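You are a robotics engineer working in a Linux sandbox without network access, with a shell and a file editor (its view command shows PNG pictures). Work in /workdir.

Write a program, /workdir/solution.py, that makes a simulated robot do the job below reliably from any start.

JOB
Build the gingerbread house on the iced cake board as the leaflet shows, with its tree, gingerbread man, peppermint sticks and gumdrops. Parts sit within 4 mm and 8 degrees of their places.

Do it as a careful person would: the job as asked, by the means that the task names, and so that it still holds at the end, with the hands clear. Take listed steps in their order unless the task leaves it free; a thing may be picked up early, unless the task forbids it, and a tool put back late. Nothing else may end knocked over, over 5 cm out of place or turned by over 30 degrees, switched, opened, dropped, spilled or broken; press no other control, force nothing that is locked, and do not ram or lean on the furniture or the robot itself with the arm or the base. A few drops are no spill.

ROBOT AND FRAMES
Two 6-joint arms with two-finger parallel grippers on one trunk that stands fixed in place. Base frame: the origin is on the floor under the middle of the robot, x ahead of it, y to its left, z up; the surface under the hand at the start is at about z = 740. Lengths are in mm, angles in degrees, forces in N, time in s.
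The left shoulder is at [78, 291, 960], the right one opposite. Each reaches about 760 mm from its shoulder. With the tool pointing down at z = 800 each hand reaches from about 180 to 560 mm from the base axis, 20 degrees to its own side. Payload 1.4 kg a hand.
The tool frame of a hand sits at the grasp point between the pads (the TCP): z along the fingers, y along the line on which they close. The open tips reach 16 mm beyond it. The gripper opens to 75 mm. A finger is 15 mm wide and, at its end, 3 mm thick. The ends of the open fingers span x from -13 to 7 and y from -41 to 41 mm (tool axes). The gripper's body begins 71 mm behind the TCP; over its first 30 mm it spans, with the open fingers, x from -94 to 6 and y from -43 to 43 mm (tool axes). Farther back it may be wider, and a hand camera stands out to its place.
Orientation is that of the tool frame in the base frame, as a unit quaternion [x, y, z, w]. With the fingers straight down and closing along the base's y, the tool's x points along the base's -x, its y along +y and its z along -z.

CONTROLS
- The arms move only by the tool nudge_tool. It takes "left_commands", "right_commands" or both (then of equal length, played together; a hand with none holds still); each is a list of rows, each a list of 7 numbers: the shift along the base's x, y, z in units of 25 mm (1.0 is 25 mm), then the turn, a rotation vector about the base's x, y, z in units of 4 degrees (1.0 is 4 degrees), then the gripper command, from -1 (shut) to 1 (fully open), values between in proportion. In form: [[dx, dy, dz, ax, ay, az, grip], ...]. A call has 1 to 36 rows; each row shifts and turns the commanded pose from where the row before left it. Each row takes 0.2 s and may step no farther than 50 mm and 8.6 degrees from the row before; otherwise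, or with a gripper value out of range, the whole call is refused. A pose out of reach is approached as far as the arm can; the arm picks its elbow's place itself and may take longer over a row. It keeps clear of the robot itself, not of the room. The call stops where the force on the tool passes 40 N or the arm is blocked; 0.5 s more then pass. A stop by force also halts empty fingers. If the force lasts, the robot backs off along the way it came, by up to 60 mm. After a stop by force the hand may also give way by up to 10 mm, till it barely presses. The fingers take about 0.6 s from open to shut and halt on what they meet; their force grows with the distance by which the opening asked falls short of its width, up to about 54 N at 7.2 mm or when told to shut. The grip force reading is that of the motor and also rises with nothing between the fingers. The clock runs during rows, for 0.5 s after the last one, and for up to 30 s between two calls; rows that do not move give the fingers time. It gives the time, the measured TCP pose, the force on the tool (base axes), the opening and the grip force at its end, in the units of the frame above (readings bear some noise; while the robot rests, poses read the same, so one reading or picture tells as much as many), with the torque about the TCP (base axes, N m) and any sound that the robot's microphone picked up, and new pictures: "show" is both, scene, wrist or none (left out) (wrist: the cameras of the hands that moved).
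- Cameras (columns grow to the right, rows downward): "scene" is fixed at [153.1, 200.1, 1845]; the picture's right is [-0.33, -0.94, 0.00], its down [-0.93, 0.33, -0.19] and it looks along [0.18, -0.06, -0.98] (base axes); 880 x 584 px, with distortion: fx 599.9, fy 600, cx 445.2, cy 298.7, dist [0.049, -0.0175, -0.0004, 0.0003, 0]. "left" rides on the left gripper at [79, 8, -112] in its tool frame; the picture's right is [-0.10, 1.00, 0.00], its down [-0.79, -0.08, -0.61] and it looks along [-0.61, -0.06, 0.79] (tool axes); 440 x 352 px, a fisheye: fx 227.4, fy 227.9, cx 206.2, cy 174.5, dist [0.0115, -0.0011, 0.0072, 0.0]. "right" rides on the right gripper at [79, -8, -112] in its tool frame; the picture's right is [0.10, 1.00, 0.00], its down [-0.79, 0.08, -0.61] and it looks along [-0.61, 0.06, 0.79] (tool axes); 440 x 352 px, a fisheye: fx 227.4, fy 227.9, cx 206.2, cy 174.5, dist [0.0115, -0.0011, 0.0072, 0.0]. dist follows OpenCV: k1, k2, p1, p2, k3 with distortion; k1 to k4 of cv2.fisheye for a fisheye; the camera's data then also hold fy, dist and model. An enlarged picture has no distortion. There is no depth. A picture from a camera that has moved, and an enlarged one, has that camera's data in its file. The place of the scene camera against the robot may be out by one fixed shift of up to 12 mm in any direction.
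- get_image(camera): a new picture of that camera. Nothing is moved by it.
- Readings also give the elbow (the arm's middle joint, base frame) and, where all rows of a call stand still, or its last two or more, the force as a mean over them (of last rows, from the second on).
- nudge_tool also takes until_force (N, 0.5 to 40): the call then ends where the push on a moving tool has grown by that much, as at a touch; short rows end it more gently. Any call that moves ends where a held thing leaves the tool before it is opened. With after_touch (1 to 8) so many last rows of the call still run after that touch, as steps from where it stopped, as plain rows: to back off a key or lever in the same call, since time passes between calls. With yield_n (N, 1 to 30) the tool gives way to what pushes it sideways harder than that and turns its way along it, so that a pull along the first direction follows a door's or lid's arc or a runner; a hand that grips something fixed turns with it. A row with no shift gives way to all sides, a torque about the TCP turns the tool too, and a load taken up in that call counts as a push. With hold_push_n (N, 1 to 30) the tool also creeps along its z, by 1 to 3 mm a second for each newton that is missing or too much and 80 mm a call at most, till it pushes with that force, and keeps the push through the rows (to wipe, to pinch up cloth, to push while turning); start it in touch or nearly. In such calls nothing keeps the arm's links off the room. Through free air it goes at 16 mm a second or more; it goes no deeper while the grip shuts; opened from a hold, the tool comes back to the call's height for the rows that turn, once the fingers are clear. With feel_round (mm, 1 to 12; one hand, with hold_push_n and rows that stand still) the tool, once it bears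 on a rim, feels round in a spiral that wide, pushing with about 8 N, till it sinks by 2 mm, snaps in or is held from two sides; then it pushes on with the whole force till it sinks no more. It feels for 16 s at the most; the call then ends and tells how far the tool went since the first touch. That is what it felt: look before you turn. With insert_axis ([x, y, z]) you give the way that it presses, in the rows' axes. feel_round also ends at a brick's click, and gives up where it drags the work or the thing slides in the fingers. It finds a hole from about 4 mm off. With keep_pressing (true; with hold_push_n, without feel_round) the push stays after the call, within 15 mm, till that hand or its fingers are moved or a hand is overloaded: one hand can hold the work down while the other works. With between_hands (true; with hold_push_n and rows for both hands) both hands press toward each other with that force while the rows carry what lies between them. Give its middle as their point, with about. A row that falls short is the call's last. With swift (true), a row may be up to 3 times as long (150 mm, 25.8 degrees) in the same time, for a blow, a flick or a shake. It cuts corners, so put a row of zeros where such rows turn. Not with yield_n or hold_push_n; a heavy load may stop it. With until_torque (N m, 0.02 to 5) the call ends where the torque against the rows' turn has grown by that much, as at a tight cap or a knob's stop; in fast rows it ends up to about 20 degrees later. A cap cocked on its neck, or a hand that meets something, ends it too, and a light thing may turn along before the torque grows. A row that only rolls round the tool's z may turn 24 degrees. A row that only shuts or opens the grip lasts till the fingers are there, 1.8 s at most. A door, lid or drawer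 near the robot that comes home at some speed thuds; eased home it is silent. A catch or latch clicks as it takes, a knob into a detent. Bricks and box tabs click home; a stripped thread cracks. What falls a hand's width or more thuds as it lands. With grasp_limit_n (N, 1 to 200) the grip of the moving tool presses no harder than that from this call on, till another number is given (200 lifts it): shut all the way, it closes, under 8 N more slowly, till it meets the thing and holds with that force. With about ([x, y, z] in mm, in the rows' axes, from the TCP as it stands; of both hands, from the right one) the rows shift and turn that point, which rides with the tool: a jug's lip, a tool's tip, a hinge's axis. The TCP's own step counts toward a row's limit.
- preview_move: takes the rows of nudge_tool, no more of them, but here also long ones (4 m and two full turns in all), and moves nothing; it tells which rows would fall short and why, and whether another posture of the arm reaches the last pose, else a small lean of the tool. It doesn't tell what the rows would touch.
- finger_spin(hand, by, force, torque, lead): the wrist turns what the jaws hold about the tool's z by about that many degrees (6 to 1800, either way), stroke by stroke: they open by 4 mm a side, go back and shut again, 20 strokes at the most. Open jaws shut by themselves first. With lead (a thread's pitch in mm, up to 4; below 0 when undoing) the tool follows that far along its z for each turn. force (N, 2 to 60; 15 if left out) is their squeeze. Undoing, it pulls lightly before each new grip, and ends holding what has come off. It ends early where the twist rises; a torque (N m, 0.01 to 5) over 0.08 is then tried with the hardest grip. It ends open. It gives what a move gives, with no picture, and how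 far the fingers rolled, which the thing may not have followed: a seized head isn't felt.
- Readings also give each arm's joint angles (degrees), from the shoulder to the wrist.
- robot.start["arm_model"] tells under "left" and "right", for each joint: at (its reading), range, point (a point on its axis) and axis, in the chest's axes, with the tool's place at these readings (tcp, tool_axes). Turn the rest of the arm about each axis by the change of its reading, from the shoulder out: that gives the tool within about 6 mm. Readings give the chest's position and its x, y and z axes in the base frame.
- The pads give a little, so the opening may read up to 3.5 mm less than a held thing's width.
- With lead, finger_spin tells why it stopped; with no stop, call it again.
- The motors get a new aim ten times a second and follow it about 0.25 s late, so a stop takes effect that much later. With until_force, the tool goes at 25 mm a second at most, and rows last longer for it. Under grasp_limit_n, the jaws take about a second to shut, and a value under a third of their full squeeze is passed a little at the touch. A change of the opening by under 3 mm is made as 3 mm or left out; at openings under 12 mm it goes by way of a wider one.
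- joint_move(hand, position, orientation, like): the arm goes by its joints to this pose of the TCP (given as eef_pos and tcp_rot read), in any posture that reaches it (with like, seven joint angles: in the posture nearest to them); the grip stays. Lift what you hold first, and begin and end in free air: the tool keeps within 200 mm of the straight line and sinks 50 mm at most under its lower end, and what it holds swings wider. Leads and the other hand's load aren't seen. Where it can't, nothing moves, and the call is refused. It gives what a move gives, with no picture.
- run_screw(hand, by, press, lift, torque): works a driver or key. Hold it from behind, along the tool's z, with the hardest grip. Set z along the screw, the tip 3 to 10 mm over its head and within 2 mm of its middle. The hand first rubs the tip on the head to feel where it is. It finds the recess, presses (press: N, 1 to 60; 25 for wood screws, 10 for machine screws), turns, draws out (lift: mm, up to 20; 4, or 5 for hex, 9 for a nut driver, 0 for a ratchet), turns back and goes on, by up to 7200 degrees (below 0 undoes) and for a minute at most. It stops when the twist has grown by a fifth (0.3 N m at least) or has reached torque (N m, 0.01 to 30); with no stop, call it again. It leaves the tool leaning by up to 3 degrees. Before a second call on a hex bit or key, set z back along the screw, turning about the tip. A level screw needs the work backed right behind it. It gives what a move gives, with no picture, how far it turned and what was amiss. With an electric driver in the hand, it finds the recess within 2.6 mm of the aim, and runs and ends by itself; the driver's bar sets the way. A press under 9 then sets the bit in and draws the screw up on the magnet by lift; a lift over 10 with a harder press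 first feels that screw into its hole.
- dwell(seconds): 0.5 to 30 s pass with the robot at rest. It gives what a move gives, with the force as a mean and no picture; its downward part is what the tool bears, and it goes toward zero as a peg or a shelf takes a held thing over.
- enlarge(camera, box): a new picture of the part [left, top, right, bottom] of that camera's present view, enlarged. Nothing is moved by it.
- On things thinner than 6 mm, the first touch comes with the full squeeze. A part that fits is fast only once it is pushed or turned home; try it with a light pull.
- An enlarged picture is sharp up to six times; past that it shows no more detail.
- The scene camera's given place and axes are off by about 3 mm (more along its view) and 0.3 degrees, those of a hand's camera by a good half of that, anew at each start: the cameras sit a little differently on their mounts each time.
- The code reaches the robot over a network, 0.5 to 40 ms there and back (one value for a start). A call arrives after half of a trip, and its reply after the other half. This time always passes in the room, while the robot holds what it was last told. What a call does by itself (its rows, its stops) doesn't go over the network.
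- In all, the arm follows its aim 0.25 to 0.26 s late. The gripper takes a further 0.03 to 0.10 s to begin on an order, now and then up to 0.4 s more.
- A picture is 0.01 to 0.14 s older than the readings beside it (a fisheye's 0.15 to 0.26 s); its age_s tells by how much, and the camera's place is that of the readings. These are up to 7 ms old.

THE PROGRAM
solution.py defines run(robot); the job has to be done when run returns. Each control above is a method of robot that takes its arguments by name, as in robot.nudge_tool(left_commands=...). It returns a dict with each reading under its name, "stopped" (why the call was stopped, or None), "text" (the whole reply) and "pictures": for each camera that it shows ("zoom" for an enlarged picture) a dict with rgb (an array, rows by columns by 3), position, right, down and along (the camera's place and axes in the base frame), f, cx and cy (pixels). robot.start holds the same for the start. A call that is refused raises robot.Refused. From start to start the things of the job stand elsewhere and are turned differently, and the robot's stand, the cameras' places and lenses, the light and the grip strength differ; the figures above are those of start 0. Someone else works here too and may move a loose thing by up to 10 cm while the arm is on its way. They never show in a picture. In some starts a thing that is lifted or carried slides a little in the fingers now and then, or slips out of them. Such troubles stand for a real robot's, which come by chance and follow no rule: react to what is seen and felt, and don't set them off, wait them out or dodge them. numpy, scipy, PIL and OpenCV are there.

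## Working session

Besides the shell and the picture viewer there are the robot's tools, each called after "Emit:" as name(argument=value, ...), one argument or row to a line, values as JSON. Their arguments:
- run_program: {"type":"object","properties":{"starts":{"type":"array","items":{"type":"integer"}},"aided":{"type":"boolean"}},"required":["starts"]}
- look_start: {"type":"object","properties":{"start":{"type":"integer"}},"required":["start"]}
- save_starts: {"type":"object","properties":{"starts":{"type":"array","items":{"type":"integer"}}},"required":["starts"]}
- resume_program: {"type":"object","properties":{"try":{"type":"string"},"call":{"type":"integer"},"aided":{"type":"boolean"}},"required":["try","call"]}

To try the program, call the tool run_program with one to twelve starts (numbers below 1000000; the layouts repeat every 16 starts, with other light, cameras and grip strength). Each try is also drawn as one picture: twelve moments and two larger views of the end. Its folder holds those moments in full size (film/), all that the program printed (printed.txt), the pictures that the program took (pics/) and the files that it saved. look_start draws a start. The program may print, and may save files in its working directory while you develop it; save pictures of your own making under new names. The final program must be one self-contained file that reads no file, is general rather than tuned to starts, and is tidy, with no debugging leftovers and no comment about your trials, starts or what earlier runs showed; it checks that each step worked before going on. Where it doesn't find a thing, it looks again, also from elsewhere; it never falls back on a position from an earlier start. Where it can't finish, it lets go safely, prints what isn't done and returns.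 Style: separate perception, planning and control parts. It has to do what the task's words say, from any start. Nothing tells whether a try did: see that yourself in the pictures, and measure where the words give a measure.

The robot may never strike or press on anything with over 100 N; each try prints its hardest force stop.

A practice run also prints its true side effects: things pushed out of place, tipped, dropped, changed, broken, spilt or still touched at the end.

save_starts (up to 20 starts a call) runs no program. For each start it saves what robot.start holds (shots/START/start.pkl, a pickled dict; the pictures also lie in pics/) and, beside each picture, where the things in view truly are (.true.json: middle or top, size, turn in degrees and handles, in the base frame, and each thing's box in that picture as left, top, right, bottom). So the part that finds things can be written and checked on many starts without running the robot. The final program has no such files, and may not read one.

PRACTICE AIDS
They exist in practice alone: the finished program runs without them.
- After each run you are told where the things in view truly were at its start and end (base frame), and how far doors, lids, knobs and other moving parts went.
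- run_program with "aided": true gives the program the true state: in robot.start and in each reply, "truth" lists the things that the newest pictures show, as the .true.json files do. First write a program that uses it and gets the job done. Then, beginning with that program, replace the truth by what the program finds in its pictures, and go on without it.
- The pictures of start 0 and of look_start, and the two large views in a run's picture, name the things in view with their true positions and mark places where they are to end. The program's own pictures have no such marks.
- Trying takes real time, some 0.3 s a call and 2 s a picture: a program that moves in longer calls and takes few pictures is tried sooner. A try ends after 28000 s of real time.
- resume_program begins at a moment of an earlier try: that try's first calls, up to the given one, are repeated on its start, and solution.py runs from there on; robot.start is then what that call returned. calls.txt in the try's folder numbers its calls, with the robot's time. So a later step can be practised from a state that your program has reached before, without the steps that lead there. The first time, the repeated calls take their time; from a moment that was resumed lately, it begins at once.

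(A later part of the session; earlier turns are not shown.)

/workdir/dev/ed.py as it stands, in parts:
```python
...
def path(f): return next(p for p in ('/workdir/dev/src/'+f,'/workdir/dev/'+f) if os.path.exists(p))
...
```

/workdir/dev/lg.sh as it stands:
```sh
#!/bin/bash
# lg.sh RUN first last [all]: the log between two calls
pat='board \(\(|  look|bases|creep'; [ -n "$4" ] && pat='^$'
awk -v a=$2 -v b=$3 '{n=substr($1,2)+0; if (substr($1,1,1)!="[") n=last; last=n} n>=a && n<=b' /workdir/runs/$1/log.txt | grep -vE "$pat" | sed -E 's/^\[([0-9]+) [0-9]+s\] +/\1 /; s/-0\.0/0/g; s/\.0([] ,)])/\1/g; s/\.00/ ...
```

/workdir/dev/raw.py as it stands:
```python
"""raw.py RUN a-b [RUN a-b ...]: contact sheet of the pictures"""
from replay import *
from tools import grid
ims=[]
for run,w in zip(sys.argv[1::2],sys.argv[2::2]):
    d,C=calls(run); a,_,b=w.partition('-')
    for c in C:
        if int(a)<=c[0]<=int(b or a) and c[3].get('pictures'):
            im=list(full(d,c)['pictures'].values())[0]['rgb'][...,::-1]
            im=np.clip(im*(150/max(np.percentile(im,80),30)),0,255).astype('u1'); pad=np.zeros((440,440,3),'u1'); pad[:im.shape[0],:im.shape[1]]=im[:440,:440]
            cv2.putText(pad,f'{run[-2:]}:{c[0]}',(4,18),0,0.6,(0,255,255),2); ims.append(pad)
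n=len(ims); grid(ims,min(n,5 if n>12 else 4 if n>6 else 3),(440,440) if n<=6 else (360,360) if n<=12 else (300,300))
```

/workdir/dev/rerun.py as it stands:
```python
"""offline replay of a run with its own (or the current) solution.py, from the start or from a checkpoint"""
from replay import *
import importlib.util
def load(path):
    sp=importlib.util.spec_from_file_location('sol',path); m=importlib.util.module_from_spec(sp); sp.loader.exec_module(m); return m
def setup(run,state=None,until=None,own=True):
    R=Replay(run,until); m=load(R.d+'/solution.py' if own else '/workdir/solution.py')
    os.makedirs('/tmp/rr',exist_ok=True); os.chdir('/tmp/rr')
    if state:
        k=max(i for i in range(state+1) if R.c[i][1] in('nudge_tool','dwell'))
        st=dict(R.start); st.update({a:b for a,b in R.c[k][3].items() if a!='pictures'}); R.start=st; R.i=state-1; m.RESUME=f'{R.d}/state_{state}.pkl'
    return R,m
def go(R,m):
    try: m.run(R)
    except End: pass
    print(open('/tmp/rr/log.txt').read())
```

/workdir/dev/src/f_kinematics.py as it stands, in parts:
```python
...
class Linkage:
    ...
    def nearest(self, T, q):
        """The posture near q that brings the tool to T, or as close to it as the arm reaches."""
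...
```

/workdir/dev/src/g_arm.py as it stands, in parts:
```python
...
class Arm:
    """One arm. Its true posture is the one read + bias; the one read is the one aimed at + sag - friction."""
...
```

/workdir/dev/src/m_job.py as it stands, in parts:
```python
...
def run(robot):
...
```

```bash
cd /workdir/dev; grep -n -E "ROOF_SLOTS|TAB_HEIGHT|SLANT|GABLE_PEAK|GABLE_EAVES|def roof|def gable" src/b_kit.py | cut -c1-200; for r in 70 72 65 79; do echo == $r; awk '/PLAN/{on=($4=="roof")} on && /moved|JAM|PLAN|pinch|pressed|TROUBLE/' ../runs/048_start$r/log.txt | sed -E 's/^\[([0-9]+) [0-9]+s\] +/\1 /; s/-0\.0/0/g; s/\.0([] ,)])/\1/g; s/\.00//g; s/off \[[^]]*\] //; s/place //; s/astray //; s/moved //; s/pinch \[[^]]*\]/pinch/' | awk '/JAM/{sub(/\[.*/,""); printf " <%s>\n",$0; next} {printf "\n%s",$0}' | grep -v '^$' | cut -c1-130 | head -$([ $r = 70 ] && echo 42 || echo 24); done
```

```text
29:GABLE_PEAK, GABLE_EAVES = np.array([0.0, 107.0]), np.array([57.0, 62.8])
30:TAB_HEIGHT, SLANT = 9.0, 5.0
31:ROOF_SLOTS = np.array([(0, -0.5, 0), (0, 0.5, 0)]) * GABLE_SPACING
32:SLANT_DROP = ROOF_SLOTS[1, 1] * np.sin(np.radians(SLANT))
61:def gable_half():
62:    down = unit(GABLE_EAVES - GABLE_PEAK)
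64:    tab = [GABLE_PEAK + s * down + h * up for s, h in ((50.1, 0), (50.1, 6), (48.3, 10), (36.8, 10), (35, 6), (35, 0))]
66:    return slot + [(57, 0), *map(tuple, [GABLE_EAVES, *tab, GABLE_PEAK])]
79:def roof():
158:    house, slope = shift(*HOUSE), np.degrees(np.arctan2(*((GABLE_EAVES - GABLE_PEAK) * (1, -1))[::-1]))
159:    ridge, gables = house @ shift(z=GABLE_PEAK[1]), ("window gable", "doorway gable")
164:            [Step("roof", ridge @ turn(Z, yaw) @ turn(Y, slope) @ shift(x=42.55), ((TAB_HEIGHT + SLANT_DROP, 1),), gables)
== 70
671 PLAN roof right 0.80 0 20 [0 0.3 -0.9 0 -2.4 22.6] 
695 pinch 96.80
703 17.70 True [13.4 21.6] [0.8 2.3 17.5 4.9 0 0.2] TRUE ([1.7 0.4 16.7],1,38) ([-1.2 0.7],[1.6 -1.4])
709 8 True [5.1 9.4] [0 -0.8 7.3 2.6 -0.2 -0.6] TRUE ([0.3 -2.2 6.8],0,38) ([-1.2 0.5],[1.6 -1.6])
716 0 True [-0.9 -0.2] [0.2 0.9 -0.6 0.4 0.1 -1.3] TRUE ([0.9 0 -0.3],-2,38) ([-1.6 0.6],[1.3 -1.4])
719 pressed [-1.5 -1.3] [-0.7 1 -1.4 0.1 0.1 -1.5] TRUE ([-0.6 0.1 -1.5],-2,38) ([-1.9 0.7],[1 -1.4])
734 PLAN roof left 0.80 0 20 [0 -0.3 -1 0 1.8 22.8] 
759 pinch 96.88
767 17.70 True [14.1 22.1] [-0.5 2.4 18.1 4.8 0.1 0] TRUE ([-0.1 2.1 16.6],0,38) ([-1 1.3],[2.3 -0.2])
774 8 True [6.7 3.8] [1.1 -0.2 5.2 -1.7 0.3 0] TRUE ([1.8 0.4 4.2],0,38) ([-1 1.2],[2.2 -0.2]) <774 JAM 0 0 >
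789 17.70 True [22.7 14.4] [0 -0.6 18.5 -5 0 -0.2] TRUE ([-0.1 1.1 16.6],0,38) ([-0.9 1],[1.8 -0.1])
795 8 True [11.7 3.1] [0.4 0.5 7.4 -5.1 -0.1 -0.1] TRUE ([0.6 1.4 5.8],0,37) ([-0.8 1],[1.6 0.1])
799 0 False [9.3 -0.2] [0 0.1 4.6 -5.7 0.5 -0.2] TRUE ([-0.4 0.6 3.8],0,38) ([-0.8 1],[1.4 0.3]) <799 JAM 0 1 >
813 17.70 True [22.2 14.1] [2.8 1.5 18.1 -4.8 -0.1 0] TRUE ([1.4 1 17.8],0,37) ([-0.7 0.8],[1.1 0.6])
824 17.70 True [22.8 15] [0.1 0.8 18.9 -4.6 0.1 0] TRUE ([-1.3 2.1 18.2],0,37) ([-0.6 0.8],[0.8 0.6])
830 8 False [10 8.3] [-0.1 1.3 9.1 -1.1 -0.6 0] TRUE ([-1.2 1.4 8.2],1,36) ([-0.6 0.9],[0.7 0.6]) <830 JAM 1 1 >
843 17.70 True [22.5 14.2] [0 -1.2 18.3 -4.9 0 0.2] TRUE ([-1.4 1.1 18.2],0,37) ([-0.7 0.9],[0.4 0.4])
848 8 True [11.3 8.4] [-0.6 1.9 9.9 -1.7 0 0] TRUE ([-1.1 2.4 8.2],0,37) ([-0.7 0.9],[0.3 0.5]) <848 JAM 1 1 >
863 17.70 True [13.5 21.6] [-0.9 2.5 17.6 4.8 0.1 0] TRUE ([-2.1 2.2 17.6],0,37) ([-0.7 1.1],[0 0.1])
868 8 True [7.6 9.4] [0.5 2.6 8.5 1.1 0.3 0] TRUE ([-1.1 2.4 8.2],0,37) ([-0.7 1],[0 -0.1]) <868 JAM 0 0 >
881 17.70 True [21.9 13.5] [-0.3 -0.5 17.7 -5 -0.1 -0.2] TRUE ([-2.1 1.2 17.6],0,37) ([-0.7 1],[-0.2 -0.5])
895 17.70 True [22.8 13.8] [-2 -0.3 18.3 -5.4 0 -0.2] TRUE ([-3.5 2.2 17.8],0,37) ([-0.8 0.9],[-0.5 -0.8])
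901 8 True [9.3 8.3] [-0.1 0.5 8.8 -0.6 0.1 0] TRUE ([-1.2 0.4 8.2],0,37) ([-0.8 0.9],[-0.6 -0.9]) <901 JAM 1 1 >
915 17.70 True [22.8 14.3] [-0.2 -4 18.6 -5 -0.2 0.2] TRUE ([-1.4 -0.9 18.1],0,37) ([-0.7 0.8],[-0.8 -1.2])
921 8 True [12.3 3.8] [0.5 -0.1 8 -5 -0.2 -0.3] TRUE ([-0.6 1.4 7.4],0,37) ([-0.8 0.8],[-0.8 -1.2])
927 0 True [6.5 -3] [-2.2 -1.4 1.8 -5.6 0.5 -0.6] TRUE ([-2.5 0.8 -1.7],0,37) ([-0.9 0.8],[-1.1 -1]) <927 JAM 0 1 >
943 17.70 True [20.6 13.1] [1.7 -2.7 16.8 -4.5 0 0] TRUE ([-0.2 -0.9 16.5],0,37) ([-0.9 0.9],[-1.7 -0.7])
949 8 True [9.1 7.2] [-1 1 8.1 -1.1 0 0.1] TRUE ([-1.9 2.5 7.6],1,37) ([-0.9 0.9],[-1.8 -0.5]) <949 JAM 1 1 >
962 17.70 True [14 21.5] [-0.3 -0.1 17.8 4.5 -0.4 -0.1] TRUE ([-2.2 0.2 17.5],0,37) ([-1 0.9],[-1.9 -0.2])
967 8 True [7 11.1] [-1.9 1 9.1 2.5 0.1 -0.1] TRUE ([-2.6 1.5 8.4],0,37) ([-1 0.9],[-1.8 -0.1]) <967 JAM 0 0 >
978 17.70 True [14.5 24] [-0.3 0.9 19.3 5.6 0.1 -0.1] TRUE ([2 3.1 15.7],0,37) ([-1 0.9],[-1.9 0])
982 8 False [10.3 19] [-0.8 0.9 14.6 5.2 0.2 -0.1] TRUE ([-1.9 0.3 13.9],0,37) ([-1 0.9],[-1.9 0]) <982 JAM 0 0 >
988 TROUBLE Trouble a roof does not go over the gables' tabs
993 pinch 96.58
1001 9.50 True [8.6 8.7 8.7 8.8] [-0.8 0.2 8.7 0 -0.1 0.2] TRUE None ()
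1012 9.50 True [8.1 8.5 8.4 8.8] [0.1 0.2 8.4 0.2 -0.2 0.2] TRUE None ()
1018 0 True [0.9 0.1 0.4 -0.4] [0.6 -0.3 0.3 -0.3 0.4 0.1] TRUE None ()
1021 -5.50 False [0.1 -0.6 -0.6 -1.3] [0.5 -0.2 -0.6 -0.3 0.5 0.2] TRUE None ()
1033 PLAN roof left 0.80 0 20 [0 -0.3 -0.9 0 2.4 22.6] 
1057 pinch 96.83
1066 17.70 True [13.7 21.9] [-1.4 0.2 17.8 4.9 0.2 -0.2] TRUE ([-2.2 0.2 17.5],0,38) ([-1.1 0.9],[-1.9 -0.1])
1077 17.70 True [12.4 22.1] [-0.1 1.9 17.3 5.8 -0.1 0.1] TRUE ([-1.5 1.2 16.8],0,38) ([-1.1 1],[-1.9 -0.1])
== 72
469 PLAN roof right 0.60 0 20 [0 0.2 -1 0 -1.2 22.9] 
493 pinch 96.92
501 17.70 True [13 21.1] [0.3 -0.2 17 4.8 0.1 0] TRUE ([2 -2.2 17],0,38) ([0.4 0.3],[0.6 0.9])
507 8 True [6.8 6.7] [0.5 0.7 6.8 0 0 0] TRUE ([1.5 -0.4 6.5],0,38) ([0.2 0.2],[0.2 0.9]) <507 JAM 0 0 >
522 17.70 True [21.7 13.4] [-0.1 1.2 17.5 -5 0.1 0] TRUE ([1.7 0.8 18],0,38) ([-0.1 0],[-0.3 0.7])
527 8 True [9.6 6.4] [-0.6 0.9 8 -1.9 0.1 0] TRUE ([1.8 0.5 8],0,38) ([-0.1 0.1],[-0.4 0.7]) <527 JAM 1 1 >
543 17.70 True [13.1 21] [0.6 0 17.1 4.7 -0.2 -0.2] TRUE ([2 -2.2 17],0,38) ([-0.3 0.2],[-0.6 0.7])
548 8 True [9.1 9] [-0.7 1.1 9 -0.1 0 0.2] TRUE ([0.3 -0.4 8.1],0,38) ([-0.4 0.5],[-0.6 0.9]) <548 JAM 0 0 >
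560 17.70 True [22.7 14.9] [-0.7 1.3 18.8 -4.6 0.2 0.4] TRUE ([1.1 0.8 18.8],1,38) ([-0.6 0.5],[-0.7 0.8])
566 8 True [11.3 2.8] [0.6 0.9 7.1 -5 0 0.1] TRUE ([2.4 0.5 7.2],0,38) ([-0.6 0.6],[-0.7 0.9])
572 0 True [-0.3 -1.6] [-0.2 3.5 -1 -0.8 0 -0.5] TRUE ([0.9 2.2 -0.4],0,38) ([-0.7 0.7],[-0.7 1])
575 pressed [-0.7 -1.9] [-0.7 4.1 -1.3 -0.7 0 -0.4] TRUE ([0.2 3.4 -0.9],0,38) ([-0.9 0.8],[-0.8 1])
594 PLAN roof left 1.80 0 20 [0.1 -0.6 -0.8 -1 3.9 21.7] 
620 pinch 97.12
627 17.70 True [22.4 14.8] [0.4 -0.7 18.6 -4.5 -0.3 0.5] TRUE ([0.3 -0.5 15.7],0,38) ([0.9 -1],[1.3 -1.3])
633 8 False [11.3 10.8] [0.2 -5.4 11.1 -0.3 1.2 -0.1] TRUE ([-0.3 -6 8.9],0,39) ([0.9 -1],[1.2 -1.1]) <633 JAM 1 1 >
643 17.70 True [12.8 22.2] [1.9 0.5 17.5 5.6 0.2 0] TRUE ([0.2 -1.5 15.6],0,38) ([0.9 -0.9],[0.8 -0.3])
654 17.70 True [14.8 23.4] [0.3 -1.8 19.1 5.1 0.2 0] TRUE ([-0.6 -3.5 16.3],0,38) ([0.9 -0.7],[0.8 -0.1])
660 8 True [4.7 9.2] [0.9 0 6.9 2.7 -0.7 0.2] TRUE ([0.3 -0.7 4.2],0,37) ([0.9 -0.8],[0.8 0.1])
666 0 True [-0.8 -1.2] [0.6 -3.1 -1 -0.2 0.8 0.6] TRUE ([-1.6 -4 -2.3],1,38) ([1 -0.8],[0.7 0])
669 pressed [-1.4 -2.1] [0.5 -4 -1.7 -0.4 1 0.7] TRUE ([-1.8 -3.9 -3.7],1,37) ([1 -0.8],[0.4 -0.1])
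== 65
422 PLAN roof right 0.30 0 20 [0 0 -1 0 0 23] 
445 pinch 96.82
451 17.70 True [21.9 13.7] [-0.4 2.1 17.8 -4.8 0.8 0.2] TRUE ([-1.1 3.4 18.8],0,37) ([0.5 -0.4],[0.8 1.5])
456 8 True [11.1 2.6] [0.2 0.2 6.8 -5.1 0.6 0.3] TRUE ([-0.4 1.4 8.2],0,37) ([0.5 -0.6],[0.8 1.5])
460 0 True [1.9 -3.5] [0.2 -1.6 -0.8 -3.2 0.4 -0.1] TRUE ([-1 -0.6 1],-1,37) ([0.5 -0.5],[1 1.4])
462 pressed [-0.1 -3.6] [0.1 -1 -1.9 -2 0.5 0] TRUE ([-0.8 -0.6 -0.4],0,38) ([0.5 -0.4],[1.1 1.4])
476 PLAN roof left 2.90 0 20 [0.4 -0.6 -0.7 -2.5 4.3 20.9] 
502 pinch 97.18
510 17.70 True [21.4 13.3] [0.7 3.9 17.3 -4.9 0.3 -0.4] TRUE ([-0.3 6.3 15.2],1,38) ([0.6 0.1],[1.8 1.8])
516 8 True [8.2 8] [1.2 1.1 8.1 -0.1 2.2 -0.9] TRUE ([0 2.3 6.6],1,40) ([0.7 0.3],[1.5 1.8]) <516 JAM 1 1 >
528 17.70 True [23 15.2] [0.1 4.7 19.1 -4.7 0.1 -0.1] TRUE ([-1.5 6.3 16.8],1,37) ([0.9 0.2],[1.2 1.9])
534 8 True [7.5 8] [0.3 1.9 7.8 0.3 1.8 -0.7] TRUE ([-0.1 2.3 5.2],1,40) ([1 0.2],[0.8 1.6]) <534 JAM 1 1 >
550 17.70 True [20.3 11.9] [0.2 4.3 16.1 -5 0.3 0.1] TRUE ([-0.3 6.3 15.2],1,38) ([1.2 0.3],[0.4 1.1])
555 8 True [11.5 7.5] [0 1.1 9.5 -2.4 1.5 -0.9] TRUE ([0 2.3 6.6],1,40) ([1.1 0.3],[0.4 0.9]) <555 JAM 1 1 >
566 17.70 True [21.6 13.9] [-0.3 0.3 17.7 -4.6 0 -0.1] TRUE ([-0.9 2.3 16],1,38) ([1.2 0.6],[0.6 1])
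572 8 True [10.6 4.1] [0.9 1.1 7.4 -3.9 -0.5 -1] TRUE ([0 2.3 6.6],1,39) ([1.2 0.5],[0.6 1.1])
578 0 True [2 -0.4] [0.5 0.1 0.8 -1.4 0.7 -0.2] TRUE ([-0.2 1.3 -1.2],1,39) ([1.2 0.5],[0.4 1])
582 pressed [1.3 -0.9] [0.9 -1 0.2 -1.3 0.1 0.1] TRUE ([-0.2 -0.7 -1.2],1,38) ([1.2 0.5],[0.4 1])
== 79
466 PLAN roof right 0.30 0 20 [0 0 -1 0 0 23] 
492 pinch 97.60
500 17.70 True [21.5 13.1] [0.7 -2.4 17.3 -5 -0.1 0.2] TRUE ([1.2 -1.7 16.4],1,38) ([0.2 -0.4],[1 -1.1])
511 17.70 True [22.8 14.3] [0.6 -1.3 18.5 -5 0 0.1] TRUE ([1.1 -0.7 16.3],1,38) ([0.3 -0.6],[0.9 -1.1])
517 8 True [12.1 3.6] [1 -0.7 7.8 -5.1 0 -0.1] TRUE ([2.1 0 6.9],1,38) ([0.3 -0.7],[0.9 -1.1])
523 0 True [0.8 -1.2] [-0.3 0.8 -0.2 -1.2 -0.2 -0.1] TRUE ([0.3 1.6 -0.8],1,38) ([0.1 -0.7],[0.7 -0.9])
526 pressed [-0.2 -1.2] [-0.6 0.8 -0.7 -0.6 -0.3 -0.2] TRUE ([-0.5 0.5 -1.4],0,38) ([0.1 -0.6],[0.5 -0.8])
541 PLAN roof right 5.10 0 20 [0.5 -0.5 -0.6 -3.8 3.8 20.5] 
564 pinch 97.93
571 17.70 True [22.2 13.3] [1.8 3 17.8 -5.4 -0.1 0.2] TRUE ([2.4 4.1 17.3],1,38) ([-0.2 0.3],[0 1])
577 8 True [9.8 7.3] [0.3 0.3 8.5 -1.5 2 -1] TRUE ([0.7 1.6 8.4],-1,40) ([-0.1 0.2],[0 0.8]) <577 JAM 1 1 >
593 17.70 True [20.1 11.6] [0.3 2 15.8 -5.1 0.1 0.2] TRUE ([0.1 2.9 15.5],1,38) ([0.3 -0.1],[0 0.6])
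598 8 True [10.9 7.2] [0.2 -0.1 9.1 -2.3 1.8 -0.6] TRUE ([0.8 0.6 8.4],-1,41) ([0.4 -0.2],[0.1 0.6]) <598 JAM 1 1 >
614 17.70 True [22.6 13.9] [-0.4 3.7 18.3 -5.2 -0.2 0.2] TRUE ([-0.4 4.9 17.6],1,38) ([0.8 -0.1],[0.4 0.8])
620 8 True [9.4 6.9] [0.6 0.4 8.2 -1.5 2.7 -0.7] TRUE ([1.3 1.6 7.6],-1,40) ([0.8 -0.1],[0.6 0.8]) <620 JAM 1 1 >
635 17.70 True [21.1 12.6] [0.4 0 16.9 -5.1 0.2 0.1] TRUE ([0.3 2.9 16.9],1,36) ([1.5 0.2],[0.8 0.5])
641 8 True [12.1 4.9] [0.9 0 8.5 -4.3 -0.8 -0.2] TRUE ([0.7 1.6 8.4],0,37) ([1.5 0.3],[0.7 0.5])
647 0 True [1.4 0.2] [0.9 -0.5 0.8 -0.7 0.4 -0.1] TRUE ([1.1 1.2 -0.2],0,38) ([1.5 0.3],[0.7 0.3])
651 pressed [1.1 0.1] [1.5 -1.4 0.6 -0.6 0.4 -0.1] TRUE ([1.2 -0.8 -0.1],0,38) ([1.5 0.3],[0.8 0.3])
```

```bash
cd /workdir/dev; grep STATE ../runs/048_start76/log.txt | head -12 | tr '\n' ' '; cat > /tmp/a.py <<'E'
import sys; sys.path.insert(0,'/workdir/dev')
from rerun import *
R,m=setup('048_start76',763,775)
np.set_printoptions(precision=1,suppress=True,linewidth=200)
orig=m.Arm._send
def send(arm,poses,**o):
    if arm.hand=='left':
        print('call',R.i+1,'read',np.degrees(arm.read),'sag',np.degrees(arm.sag),'aimed',np.degrees(arm.aimed))
        for T in poses[:3]: print('    ',np.degrees(arm.linkage.nearest(T,arm.read)))
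        print(R.c[R.i+1][3].get('left_joint angles'),[l for l in R.c[R.i+1][3]['text'].split('\n') if 'reach' in l], np.degrees(arm.linkage.limits).T)
    return orig(arm,poses,**o)
m.Arm._send=send
try: m.run(R)
except End: pass
E
./py /tmp/a.py 2>&1 | head -24 | cut -c1-260
```

```text
[101 208s] STATE 101 cpu 92.49 [159 276s] STATE 159 cpu 100.38 [217 333s] STATE 217 cpu 107.09 [283 422s] STATE 283 cpu 133.10 [382 502s] STATE 382 cpu 140.93 [464 584s] STATE 464 cpu 152.29 [528 670s] STATE 528 cpu 173.16 [763 1011s] STATE 763 cpu 308.00 [792 1051s] STATE 792 cpu 322.72 [821 1096s] STATE 821 cpu 344.08 [941 1278s] STATE 941 cpu 401.18 [1320 1643s] STATE 1320 cpu 433.00 call 764 read [ 58.22  51.7  122.53 -89.43  69.02  -1.31] sag [-0.15 -0.27 -0.04 -2.85  1.14 -2.17] aimed [ 58.22  51.7  122.53 -89.43  69.02  -1.31]
     [ 58.29  51.64 122.65 -87.77  68.46  -0.26]
     [ 58.36  49.49 122.91 -84.07  67.87   0.86]
     [ 58.36  42.8  123.33 -77.81  67.87   0.86]
[58.2, 51.8, 0.0, 122.5, -89.5, 68.9, -1.3] ['left hand out of reach, approached as far as the arm can: row 1 (row 1: joint 4 at its end (1 is at the shoulder); short by 7.0 mm and 2.0 degrees)'] [[-148.  -88.    2.  -88.    2. -118.]
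 [ 173.  118.  175.   88.  178.  118.]]
call 765 read [ 58.18  51.77 122.53 -89.43  68.93  -1.28] sag [-0.15 -0.27 -0.04 -2.85  1.14 -2.17] aimed [ 58.18  51.77 122.53 -89.43  68.93  -1.28]
     [ 58.29  51.71 122.65 -87.81  68.5   -0.15]
     [ 58.42  49.65 122.9  -84.17  68.04   1.09]
     [ 58.42  42.95 123.34 -77.91  68.04   1.09]
[58.2, 51.8, 0.0, 122.5, -89.5, 68.9, -1.3] ['left hand out of reach, approached as far as the arm can: row 1 (row 1: joint 4 at its end (1 is at the shoulder); short by 8.0 mm and 2.0 degrees)'] [[-148.  -88.    2.  -88.    2. -118.]
 [ 173.  118.  175.   88.  178.  118.]]
call 766 read [ 58.18  51.77 122.53 -89.43  68.93  -1.28] sag [-0.15 -0.27 -0.04 -2.85  1.14 -2.17] aimed [ 58.18  51.77 122.53 -89.43  68.93  -1.28]
     [ 58.2   51.82 122.54 -88.95  68.74  -0.92]
     [ 58.25  51.91 122.55 -88.    68.36  -0.19]
     [ 58.3   52.   122.57 -87.05  67.98   0.53]
[58.2, 51.8, 0.0, 122.5, -89.5, 68.9, -1.3] ['left hand out of reach, approached as far as the arm can: row 1 (row 1: joint 4 at its end (1 is at the shoulder); short by 3.0 mm and 1.0 degrees)'] [[-148.  -88.    2.  -88.    2. -118.]
 [ 173.  118.  175.   88.  178.  118.]]
call 767 read [ 58.22  51.76 122.56 -89.44  69.07  -1.28] sag [-0.15 -0.27 -0.04 -2.85  1.14 -2.17] aimed [ 58.22  51.76 122.56 -89.44  69.07  -1.28]
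     [ 58.22  51.76 122.56 -89.44  69.07  -1.28]
     [ 58.22  51.76 122.56 -89.44  69.07  -1.28]
     [ 58.22  51.76 122.56 -89.44  69.07  -1.28]
[58.2, 51.8, 0.0, 122.5, -89.5, 68.9, -1.3] [] [[-148.  -88.    2.  -88.    2. -118.]
 [ 173.  118.  175.   88.  178.  118.]]
```

```bash
cd /workdir/dev; W=220 ./lg.sh 048_start75 236 292 | grep -v scattered | head -30; W=220 ./lg.sh 048_start75 630 680 | head -30
```

```text
241 lifted 29.70 4
242 in hand (43,0.61) [0.1 0 1.3 0.3 -0.2 0]
249 hover 19.50 [21.4 21.3 21.5 21.5] off [1.2 2.6] place [1.2 -2.6 21.4 -0.5 -0.3 0.1] TRUE ([1.4 -1.4 21],-1,4) astray ()
252 hover 19.50 [19.1 19.1 19.2 19.2] off [1 0.2] place [1 0.1 19.1 0.1 -0.3 -0.1] TRUE ([1.6 0.6 19],-1,4) astray ()
256 moved 13 True [14.4 14.3 14.4 14.3] off [0.2 0.4] place [0.2 0.3 14.4 -0.4 0 0.1] TRUE ([0.6 0.7 13],-1,4) astray ()
262 moved 3.50 True [3.2 3.1 3.2 3.1] off [0.3 0.6] place [0.3 0.6 3.2 -0.9 0 0.1] TRUE ([1.6 0.6 3],-1,4) astray ()
266 moved -1 True [-0.6 -0.7 -0.7 -0.9] off [0.3 2.9] place [0.3 2.9 -0.7 -1.3 0.3 0] TRUE ([1.6 1.6 0],-1,7) astray ()
280 SET door [0 2 -0.3 0.1 0.7 0.7] (47,0.69) TRUE ([1 7.6 0],0,20)
282 SET door [-0.2 2.9 4.1 36.6 0.6 0.4] (34,0.52) TRUE ([1 7.6 0],0,20)
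284 SET door [0.1 -1.2 1.3 -33.2 0.1 -0.4] (52,0.84) TRUE ([1 7.6 0],0,20)
287 SET door [0 -4 2.8 -27.1 0.6 -0.1] (62,0.86) TRUE ([1 7.6 0],0,20)
287 TROUBLE Trouble the door is off its place
290 GIVEN UP the door is out of reach
291 STATE 291 cpu 169.05
291 PLAN window gable left 0.30 0 20 [0.2 0 -1 -1.2 0 90.9] 
636 SET lower tree half [0.2 1.2 0.8 0.8 0.1 -0.8] (83,0.99) TRUE ([0 -0.7 0],0,0)
637 STATE 637 cpu 237.12
637 PLAN chimney right 0.10 0 20 [0 -0.1 -1 0 0.6 46] 
639 seek chimney ((0.20,369,-391,135,2),(0,372,-389,158,2),(0,370,-390,3,2)) 3
639 scattered 12 0.45 0.45
639 TROUBLE Lost lost sight of the chimney
643 seek chimney ((0,370,-389,0,2),(0,372,-392,134,2),(0,370,-390,165,2),(0,368,-392,32,2),(0,368,-395,106,2),(0,372,-393,58,2)) 10
645 seek chimney ((0,369,-388,0,2),(0,372,-393,134,2),(0,372,-391,165,2),(0,371,-394,45,2),(0,375,-390,75,2),(0,368,-393,105,2)) 10
647 seek chimney ((0,371,-395,37,2),(0,373,-394,54,2),(0,370,-392,0,2),(0,369,-396,121,2),(0,367,-391,91,2),(0,371,-394,165,2)) 10
649 seek chimney ((0.42,373,-400,135,2),(0.35,372,-395,45,2),(0.33,371,-399,19,2),(0.34,373,-395,48,2),(0.32,371,-400,17,2),(0.32,372,-396,-136,2)) 34
651 seek chimney ((0.52,372,-394,-138,2),(0.50,368,-397,36,2),(0.48,372,-396,41,2),(0.43,372,-394,-130,2),(0.36,370,-396,129,2),(0.35,365,-398,133,2)) 34
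653 seek chimney ((0,325,-126,120,2),(0,324,-125,90,2),(0,332,-128,150,2),(0,334,-147,90,2),(0,329,-129,61,2),(0,326,-129,0,2)) 10
655 seek chimney ((0.13,214,-318,-1,2),(0.02,219,-316,30,2),(0,227,-286,0,2),(0,332,-149,90,2),(0,328,-150,0,2),(0,327,-149,165,2)) 10
657 seek chimney ((0,606,-474,105,2),(0,606,-470,135,2),(0,614,-470,30,2),(0,602,-462,60,2),(0,602,-474,0,2),(0,606,-462,165,2)) 10
659 seek chimney ((0,476,-132,119,2),(0,478,-145,89,2),(0,618,-230,0,2),(0,626,-226,60,2),(0,618,-230,90,2),(0,622,-226,165,2)) 10
661 seek chimney ((0,396,79,134,2),(0,398,86,45,2),(0,398,86,105,2),(0,394,86,166,2),(0,410,70,15,2),(0,417,65,166,2)) 10
663 seek chimney ((0,467,-19,86,2),(0,478,-24,0,2),(0,472,-13,121,2),(0,472,-10,59,2),(0,478,10,90,2),(0,478,-27,29,2)) 10
665 seek chimney ((0,418,56,0,2),(0,414,59,90,2),(0,318,30,90,2),(0,414,57,165,2),(0,421,55,121,2),(0,325,31,150,2)) 10
667 seek chimney ((0,582,286,120,2),(0,582,274,30,2),(0,562,126,120,2),(0,582,282,0,2),(0,562,126,0,2),(0,562,122,30,2)) 10
669 seek chimney ((0,539,233,91,2),(0,346,270,45,2),(0,544,236,15,2),(0,362,270,0,2),(0,546,330,60,2),(0,346,270,150,2)) 10
671 seek chimney ((0,588,326,0,2),(0,586,326,120,2),(0,587,326,75,2),(0,587,325,150,2),(0,586,322,30,2),(0,580,259,0,2)) 10
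673 seek chimney ((0.21,484,630,164,2),(0.01,483,624,134,2),(0,290,442,150,2),(0,386,626,165,2),(0,358,626,150,2),(0,290,438,120,2)) 10
675 seek chimney ((0.17,478,631,-1,2),(0.14,526,628,0,2),(0.12,477,631,165,2),(0.09,482,633,75,2),(0,480,626,134,2),(0,478,622,105,2)) 10
675 GIVEN UP the chimney is not to be found
676 STATE 676 cpu 263.74
676 PLAN man left 3.90 0 20 [-0.6 0 -0.8 4 0 49.7] 
```

```bash
cd /workdir/dev; for r in ../runs/04[568]*; do [ -f $r/log.txt ] && awk -v r=$(basename $r) '/PLAN/{on=($4=="door")} on && /hover 1[0-9]\.[0-9]+ \[.*TRUE/{h=$0} on && /moved/{l=$0} on && /SET/ && !d {d=1; a=h; sub(/.*place/,"",a); sub(/astray.*/,"",a); sub(/.*place/,"",l); sub(/astray.*/,"",l); s=$0; sub(/.*TRUE/,"",s); print r,a,"|",l,"|",s}' $r/log.txt | sed -E 's/-0\.0/0/g; s/\.0([] ,)])/\1/g'; done; cat sheet.py | head -20; ./py sheet.py 048_start75 4 249-266
```

```text
048_start64  [0.4 1.3 19.1 0.1 -0.3 -0.4] TRUE ([-0.2 -0.5 19],-1,1)  |  [-0.4 1.8 0 0.1 0.4 -0.1] TRUE ([-0.4 0.5 0],0,6)  |  ([-0.1 -1.5 0],0,0)
048_start65  [-0.1 0.1 19.4 -0.4 0.3 -0.3] TRUE ([-0.8 -1.9 19],0,1)  |  [0 -0.2 -0.1 -0.3 0.3 -0.5] TRUE ([-0.8 -1.9 0],0,1)  |  ([-0.8 -1.9 0],0,0)
048_start68  [1.3 0.7 19.7 0.3 0.6 -0.2] TRUE ([2.2 2.2 19],0,1)  |  [0 -0.2 -0.4 0.9 0.6 0] TRUE ([0.1 1.4 0],0,0)  |  ([0.1 1.4 0],0,0)
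048_start69  [0.1 0.2 20.3 0.1 -0.2 -0.2] TRUE ([0.2 2 20],0,1)  |  [0.7 -0.5 -0.5 -0.3 -0.4 -0.1] TRUE ([0.3 1 0],0,0)  |  ([0.4 0 0],0,0)
048_start70  [-0.5 -0.7 21.2 0 0.3 0] TRUE ([-0.6 1.2 21],0,2)  |  [0.6 -0.3 -0.7 -1 0.2 0.1] TRUE ([0.4 1.2 0],0,2)  |  ([-0.6 1.2 0],0,0)
048_start72  [-0.1 -0.5 19.6 0.1 0.3 -0.2] TRUE ([0.2 0.5 19],0,1)  |  [0.4 -0.5 -0.8 -1.3 0 0.2] TRUE ([0.2 0.5 0],0,0)  |  ([0.2 0.5 0],0,0)
048_start75  [1 0.1 19.1 0.1 -0.3 -0.1] TRUE ([1.6 0.6 19],-1,4)  |  [0.3 2.9 -0.7 -1.3 0.3 0] TRUE ([1.6 1.6 0],-1,7)  |  ([1 7.6 0],0,20)
048_start76  [-0.6 0.4 21.1 0.3 0.4 0] TRUE ([-1 1 20],0,1)  |  [-0.3 -0.5 -0.2 -0.2 0.5 0.5] TRUE ([0 0 0],0,0)  |  ([-1 0 0],0,0)
048_start78  [-1.3 -1 20.7 0.4 0.4 0.1] TRUE ([-0.8 0.1 20],1,0)  |  [0.4 -1.3 -0.9 -1 -0.2 0.1] TRUE ([1.2 0.4 0],1,0)  |  ([1.2 0.4 0],1,0)
048_start79  [-0.3 -0.6 18.7 0 0.2 0.2] TRUE ([-0.6 0.1 18],1,1)  |  [0.2 -0.7 -0.5 -0.5 -0.1 0.4] TRUE ([0.4 0.2 0],1,0)  |  ([0.4 0.2 0],1,0)
"""sheet.py RUN first last [step] : contact sheet of the fit overlays"""
from tools import *
import sys,os
run=glob.glob('/workdir/runs/'+sys.argv[1])[0]; want=sys.argv[2:]
fs=sorted(glob.glob(run+'/fits/*.jpg'))
def ok(n):
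    for w in want:
        a,_,b=w.partition('-')
        if int(a)<=n<=int(b or a): return True
ims=[]
for f in fs:
    n=int(os.path.basename(f)[:4])
    if ok(n):
        im=cv2.imread(f)
        for k in range(im.shape[1]//440):
            t=im[:,440*k:440*k+440].copy(); cv2.putText(t,str(n),(4,18),0,0.6,(0,255,255),2); ims.append(t)
n=len(ims); cols=min(n,4 if n>6 else 3); grid(ims,cols,(440,440) if n<=6 else (380,380))
```

View /tmp/v.png

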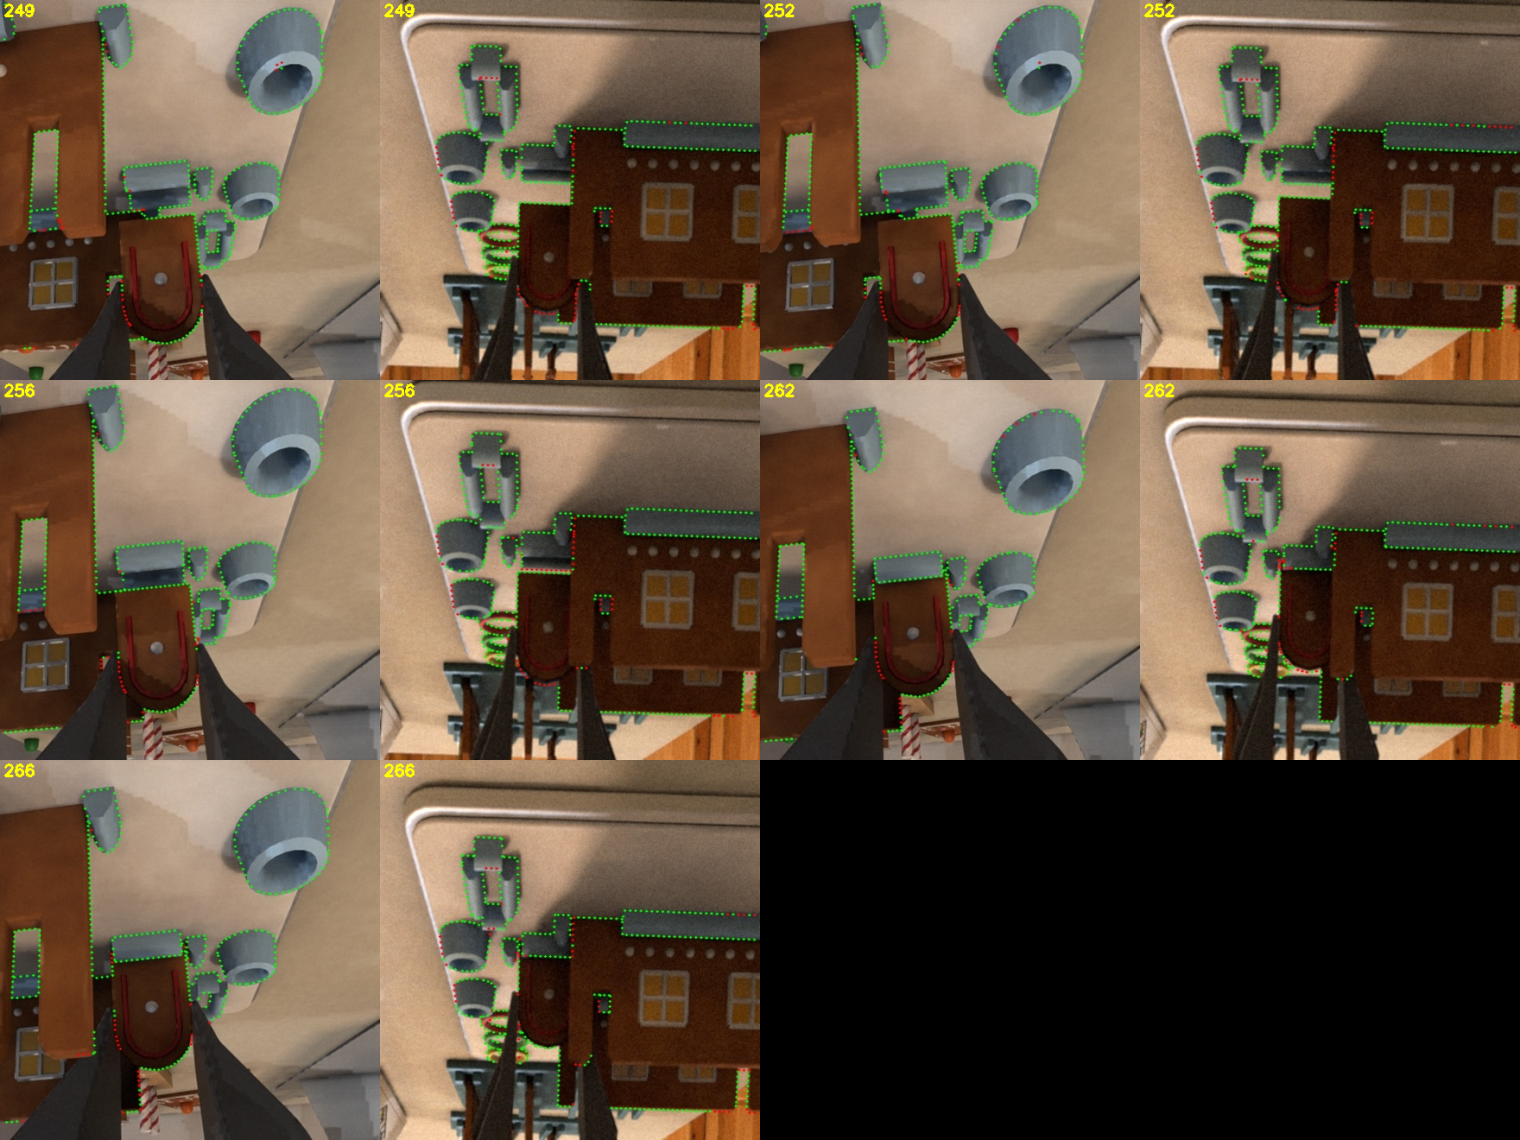

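```bash
cd /workdir/dev; cat src/e_search.py; ./py raw.py 048_start75 638-651; grep -m3 "seek chimney" ../runs/048_start75/log.txt | cut -c1-200
```

```text
from d_vision import *

# ======================================================================================
# Perception: finding things on the table by their colours
# ======================================================================================

WORK_AREA = np.array([(140, -600), (730, 640)])
CELL, LAYER = 4.0, 8.0


class Snapshot:
    """A view, fixed in the world, with the colours of the pixels that nothing known covers."""

    def __init__(self, view, tint, known):
        self.view, self.tint, self.free = view.fixed(), tint, np.ones(view.size[::-1], np.float32)
        self.cover(known)

    def cover(self, bodies, border=3):
        view = self.view
        coarse = np.stack(np.meshgrid(*(np.arange(2, n, 4.0) for n in view.size)), axis=-1)
        owner = Sight(view.camera, bodies).cast(view.ray(coarse.reshape(-1, 2)))[2]
        free = cv2.erode(np.float32(owner < 0).reshape(coarse.shape[:2]), np.ones((border, border)))
        self.free *= cv2.resize(free, tuple(map(int, view.size)), interpolation=cv2.INTER_NEAREST)

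    def detached(self):
        """The same snapshot with a camera of its own, which a fit may move."""
        snapshot = copy(self)
        snapshot.view = self.view.fixed()
        return snapshot

    def pixels(self, points):
        return self.view.pixels(apply(inverse(self.view.camera.world), points))

    def sample(self, points):
        """The colour at each point of the world, and whether it is in sight."""
        pixels = self.pixels(points)
        return self.view.sample(pixels) - self.tint, self.view.holds(pixels) * self.view.sample(pixels, self.free)

    def colours_at(self, points, bodies):
        """The colours of those of the points that are in the picture and that none of the bodies hides."""
        shown = self.view.holds(self.pixels(points)) & Sight(self.view.camera, bodies).shows(points)
        return self.sample(points[None])[0][0, shown]


def table_tint(snapshots):
    """The commonest colour in the lighter half of what shows where the table is bound to be."""
    points = np.stack(np.meshgrid(np.arange(260, 500, 6.0), np.arange(-480, 560, 6.0), TABLE_Z), axis=-1)[:, :, 0]
    shown = [colour[seen > 0.5] for colour, seen in (s.sample(points) for s in snapshots) if seen.sum() > 100]
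    colours = np.vstack([colour[colour[:, 2] > np.median(colour[:, 2]), :2] for colour in shown])
    tint = np.median(colours, axis=0)
    for reach in (0.1, 0.06, 0.04):
        tint = np.median(colours[np.linalg.norm(colours - tint, axis=1) < reach], axis=0)
    return np.r_[tint, 0].astype(np.float32)


def table_outline(snapshots):
    """The half planes (a, b, c with ax + by + c < 0) round all that shows the table's colour."""
    points = np.stack(np.meshgrid(*(np.arange(a, b, 6.0) for a, b in WORK_AREA.T), TABLE_Z), axis=-1)[:, :, 0]
    votes = sum(seen * np.where(np.linalg.norm(colour[..., :2], axis=-1) < 0.08, 1, -0.7)
                for colour, seen in (s.sample(points) for s in snapshots))
    plain = cv2.morphologyEx(np.uint8(votes > 0.5), cv2.MORPH_OPEN, np.ones((7, 7)))
    return ConvexHull(points[plain > 0][:, :2]).equations


def likeness(colour, material):
    """From 0 to 1: how well colours suit a material."""
    own, colour = CHROMA[material, :2], colour[..., :2]
    along, across = colour @ own / (own @ own), colour @ (own[1], -own[0]) / (own @ own)
    width = 0.3 * np.clip(along, 0.5, 1.5)
    return np.clip(2 * along - 0.5, 0, 1) * np.clip(2.2 - 0.8 * along, 0, 1) * np.exp(-0.5 * (across / width) ** 2)


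def centre_stick(stick, snapshots):
    """Its outline does not tell where a lying stick is along itself; its red stripes do."""
    along = np.arange(-45, STICK_LENGTH + 46)
    points = apply(stick.world, [[(x, y, z) for z in along] for x, y in product((-3, 0, 3), repeat=2)])
    votes = sum(np.mean((likeness(colour, RED) - 0.08) * seen, axis=0) for colour, seen in (s.sample(points) for s in snapshots))
    stick.local = stick.local @ shift(z=along[np.convolve(votes, np.ones(STICK_LENGTH), "valid").argmax()])


@lru_cache(maxsize=None)
def colour_marks(mesh):
    """(material, points) for each colour that a shape shows from above, the chief one first; and points round it."""
    points, normals, materials = surface(mesh, 4.0)
    above = Sight(Body("above", shift(z=2000) @ turn(X, 180)), [Body("shape", np.eye(4), mesh)])
    shown = TRACKED[materials] & (normals[:, 2] > -0.3) & above.shows(points + 0.3 * normals, 45)
    low, high = points.min(axis=0) - 8, points.max(axis=0) + 8
    corners = np.array([(x, y, low[2] + 8) for x, y in (low[:2], (high[0], low[1]), high[:2], (low[0], high[1]))])
    around = np.linspace(corners, np.roll(corners, 1, axis=0), 10, endpoint=False).reshape(-1, 3)
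    shares = np.bincount(materials[shown]) / shown.sum()
    order = np.random.default_rng(0).permutation(len(points))
    return [(m, points[order][(shown & (materials == m))[order]][:56])
            for m in np.argsort(-shares) if shares[m] > 0.04], around


class ColourField:
    """How well a set of snapshots suits a shape's colours over an area of the table, layer by layer."""

    def __init__(self, snapshots, area, mesh):
        self.snapshots, (self.marks, self.around) = snapshots, colour_marks(mesh)
        self.pad = int((np.linalg.norm(np.abs(mesh.triangles).max(axis=(0, 1))[:2]) + 20) / CELL)
        self.x, self.y = (np.arange(a - self.pad * CELL, b + self.pad * CELL, CELL) for a, b in np.transpose(area))
        self.layers = {}

    def _layer(self, layer):
        """For each material: the summed likeness and the count of views, cell by cell, at one height."""
        if layer not in self.layers:
            points = np.stack(np.broadcast_arrays(self.x[:, None], self.y, TABLE_Z + layer * LAYER), axis=-1)
            sums = {material: np.zeros((len(self.x), len(self.y), 2), np.float32) for material, _ in self.marks}
            for snapshot in self.snapshots:
                i, j = np.nonzero(snapshot.view.holds(snapshot.pixels(points[::8, ::8])))
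                if len(i):
                    cells = tuple(slice(max(8 * k.min() - 12, 0), 8 * k.max() + 13) for k in (i, j))
                    colour, seen = snapshot.sample(points[cells])
                    for material, total in sums.items():
                        total[cells] += np.dstack([likeness(colour, material) * seen, seen])
            self.layers[layer] = {material: cv2.GaussianBlur(total, (0, 0), 0.8) for material, total in sums.items()}
        return self.layers[layer]

    def _share(self, material, points):
        """For a shape's origin at each cell: the mean likeness at its points."""
        rows, columns = len(self.x) - 2 * self.pad, len(self.y) - 2 * self.pad
        sums = np.zeros((rows, columns, 2), np.float32)
        for i, j, layer in np.round(points / (CELL, CELL, LAYER) + (self.pad, self.pad, 0)).astype(int):
            sums += self._layer(layer)[material][i:i + rows, j:j + columns]
        return sums[..., 0] / np.maximum(sums[..., 1], 0.6 * len(points))

    def candidates(self, height, yaws, count, allowed):
        """The best (score, pose) pairs for the shape, standing at that height."""
        marks, scores = self.marks, []
        for yaw in yaws:
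            T = shift(z=height - TABLE_Z) @ turn(Z, yaw)
            inside = np.prod([self._share(material, apply(T, points)) + 0.02 for material, points in marks], axis=0)
            scores.append(inside ** (1 / len(marks)) * (1 - self._share(marks[0][0], apply(T, self.around))))
        scores, found = np.array(scores) * allowed(self.x[self.pad:-self.pad, None], self.y[self.pad:-self.pad]), []
        for _ in range(count):
            k, i, j = np.unravel_index(scores.argmax(), scores.shape)
            found.append((float(scores[k, i, j]), shift(self.x[i + self.pad], self.y[j + self.pad], height) @ turn(Z, yaws[k])))
            alike = np.abs((np.array(yaws) - yaws[k] + 180) % 360 - 180) < 25
            scores[alike, max(i - 5, 0):i + 6, max(j - 5, 0):j + 6] = 0
        return found
[78 149s] seek chimney ((0.83,375,-396,-138,2),(0.75,375,-396,-141,2),(0.73,376,-397,43,2),(0.71,376,-396,-132,2),(0.59,376,-396,48,2),(0.55,376,-395,44,2)) 34
[639 786s] seek chimney ((0.20,369,-391,135,2),(0.00,372,-389,158,2),(0.00,370,-390,3,2)) 3
[643 791s] seek chimney ((0.00,370,-389,0,2),(0.00,372,-392,134,2),(0.00,370,-390,165,2),(0.00,368,-392,32,2),(0.00,368,-395,106,2),(0.00,372,-393,58,2)) 10
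```

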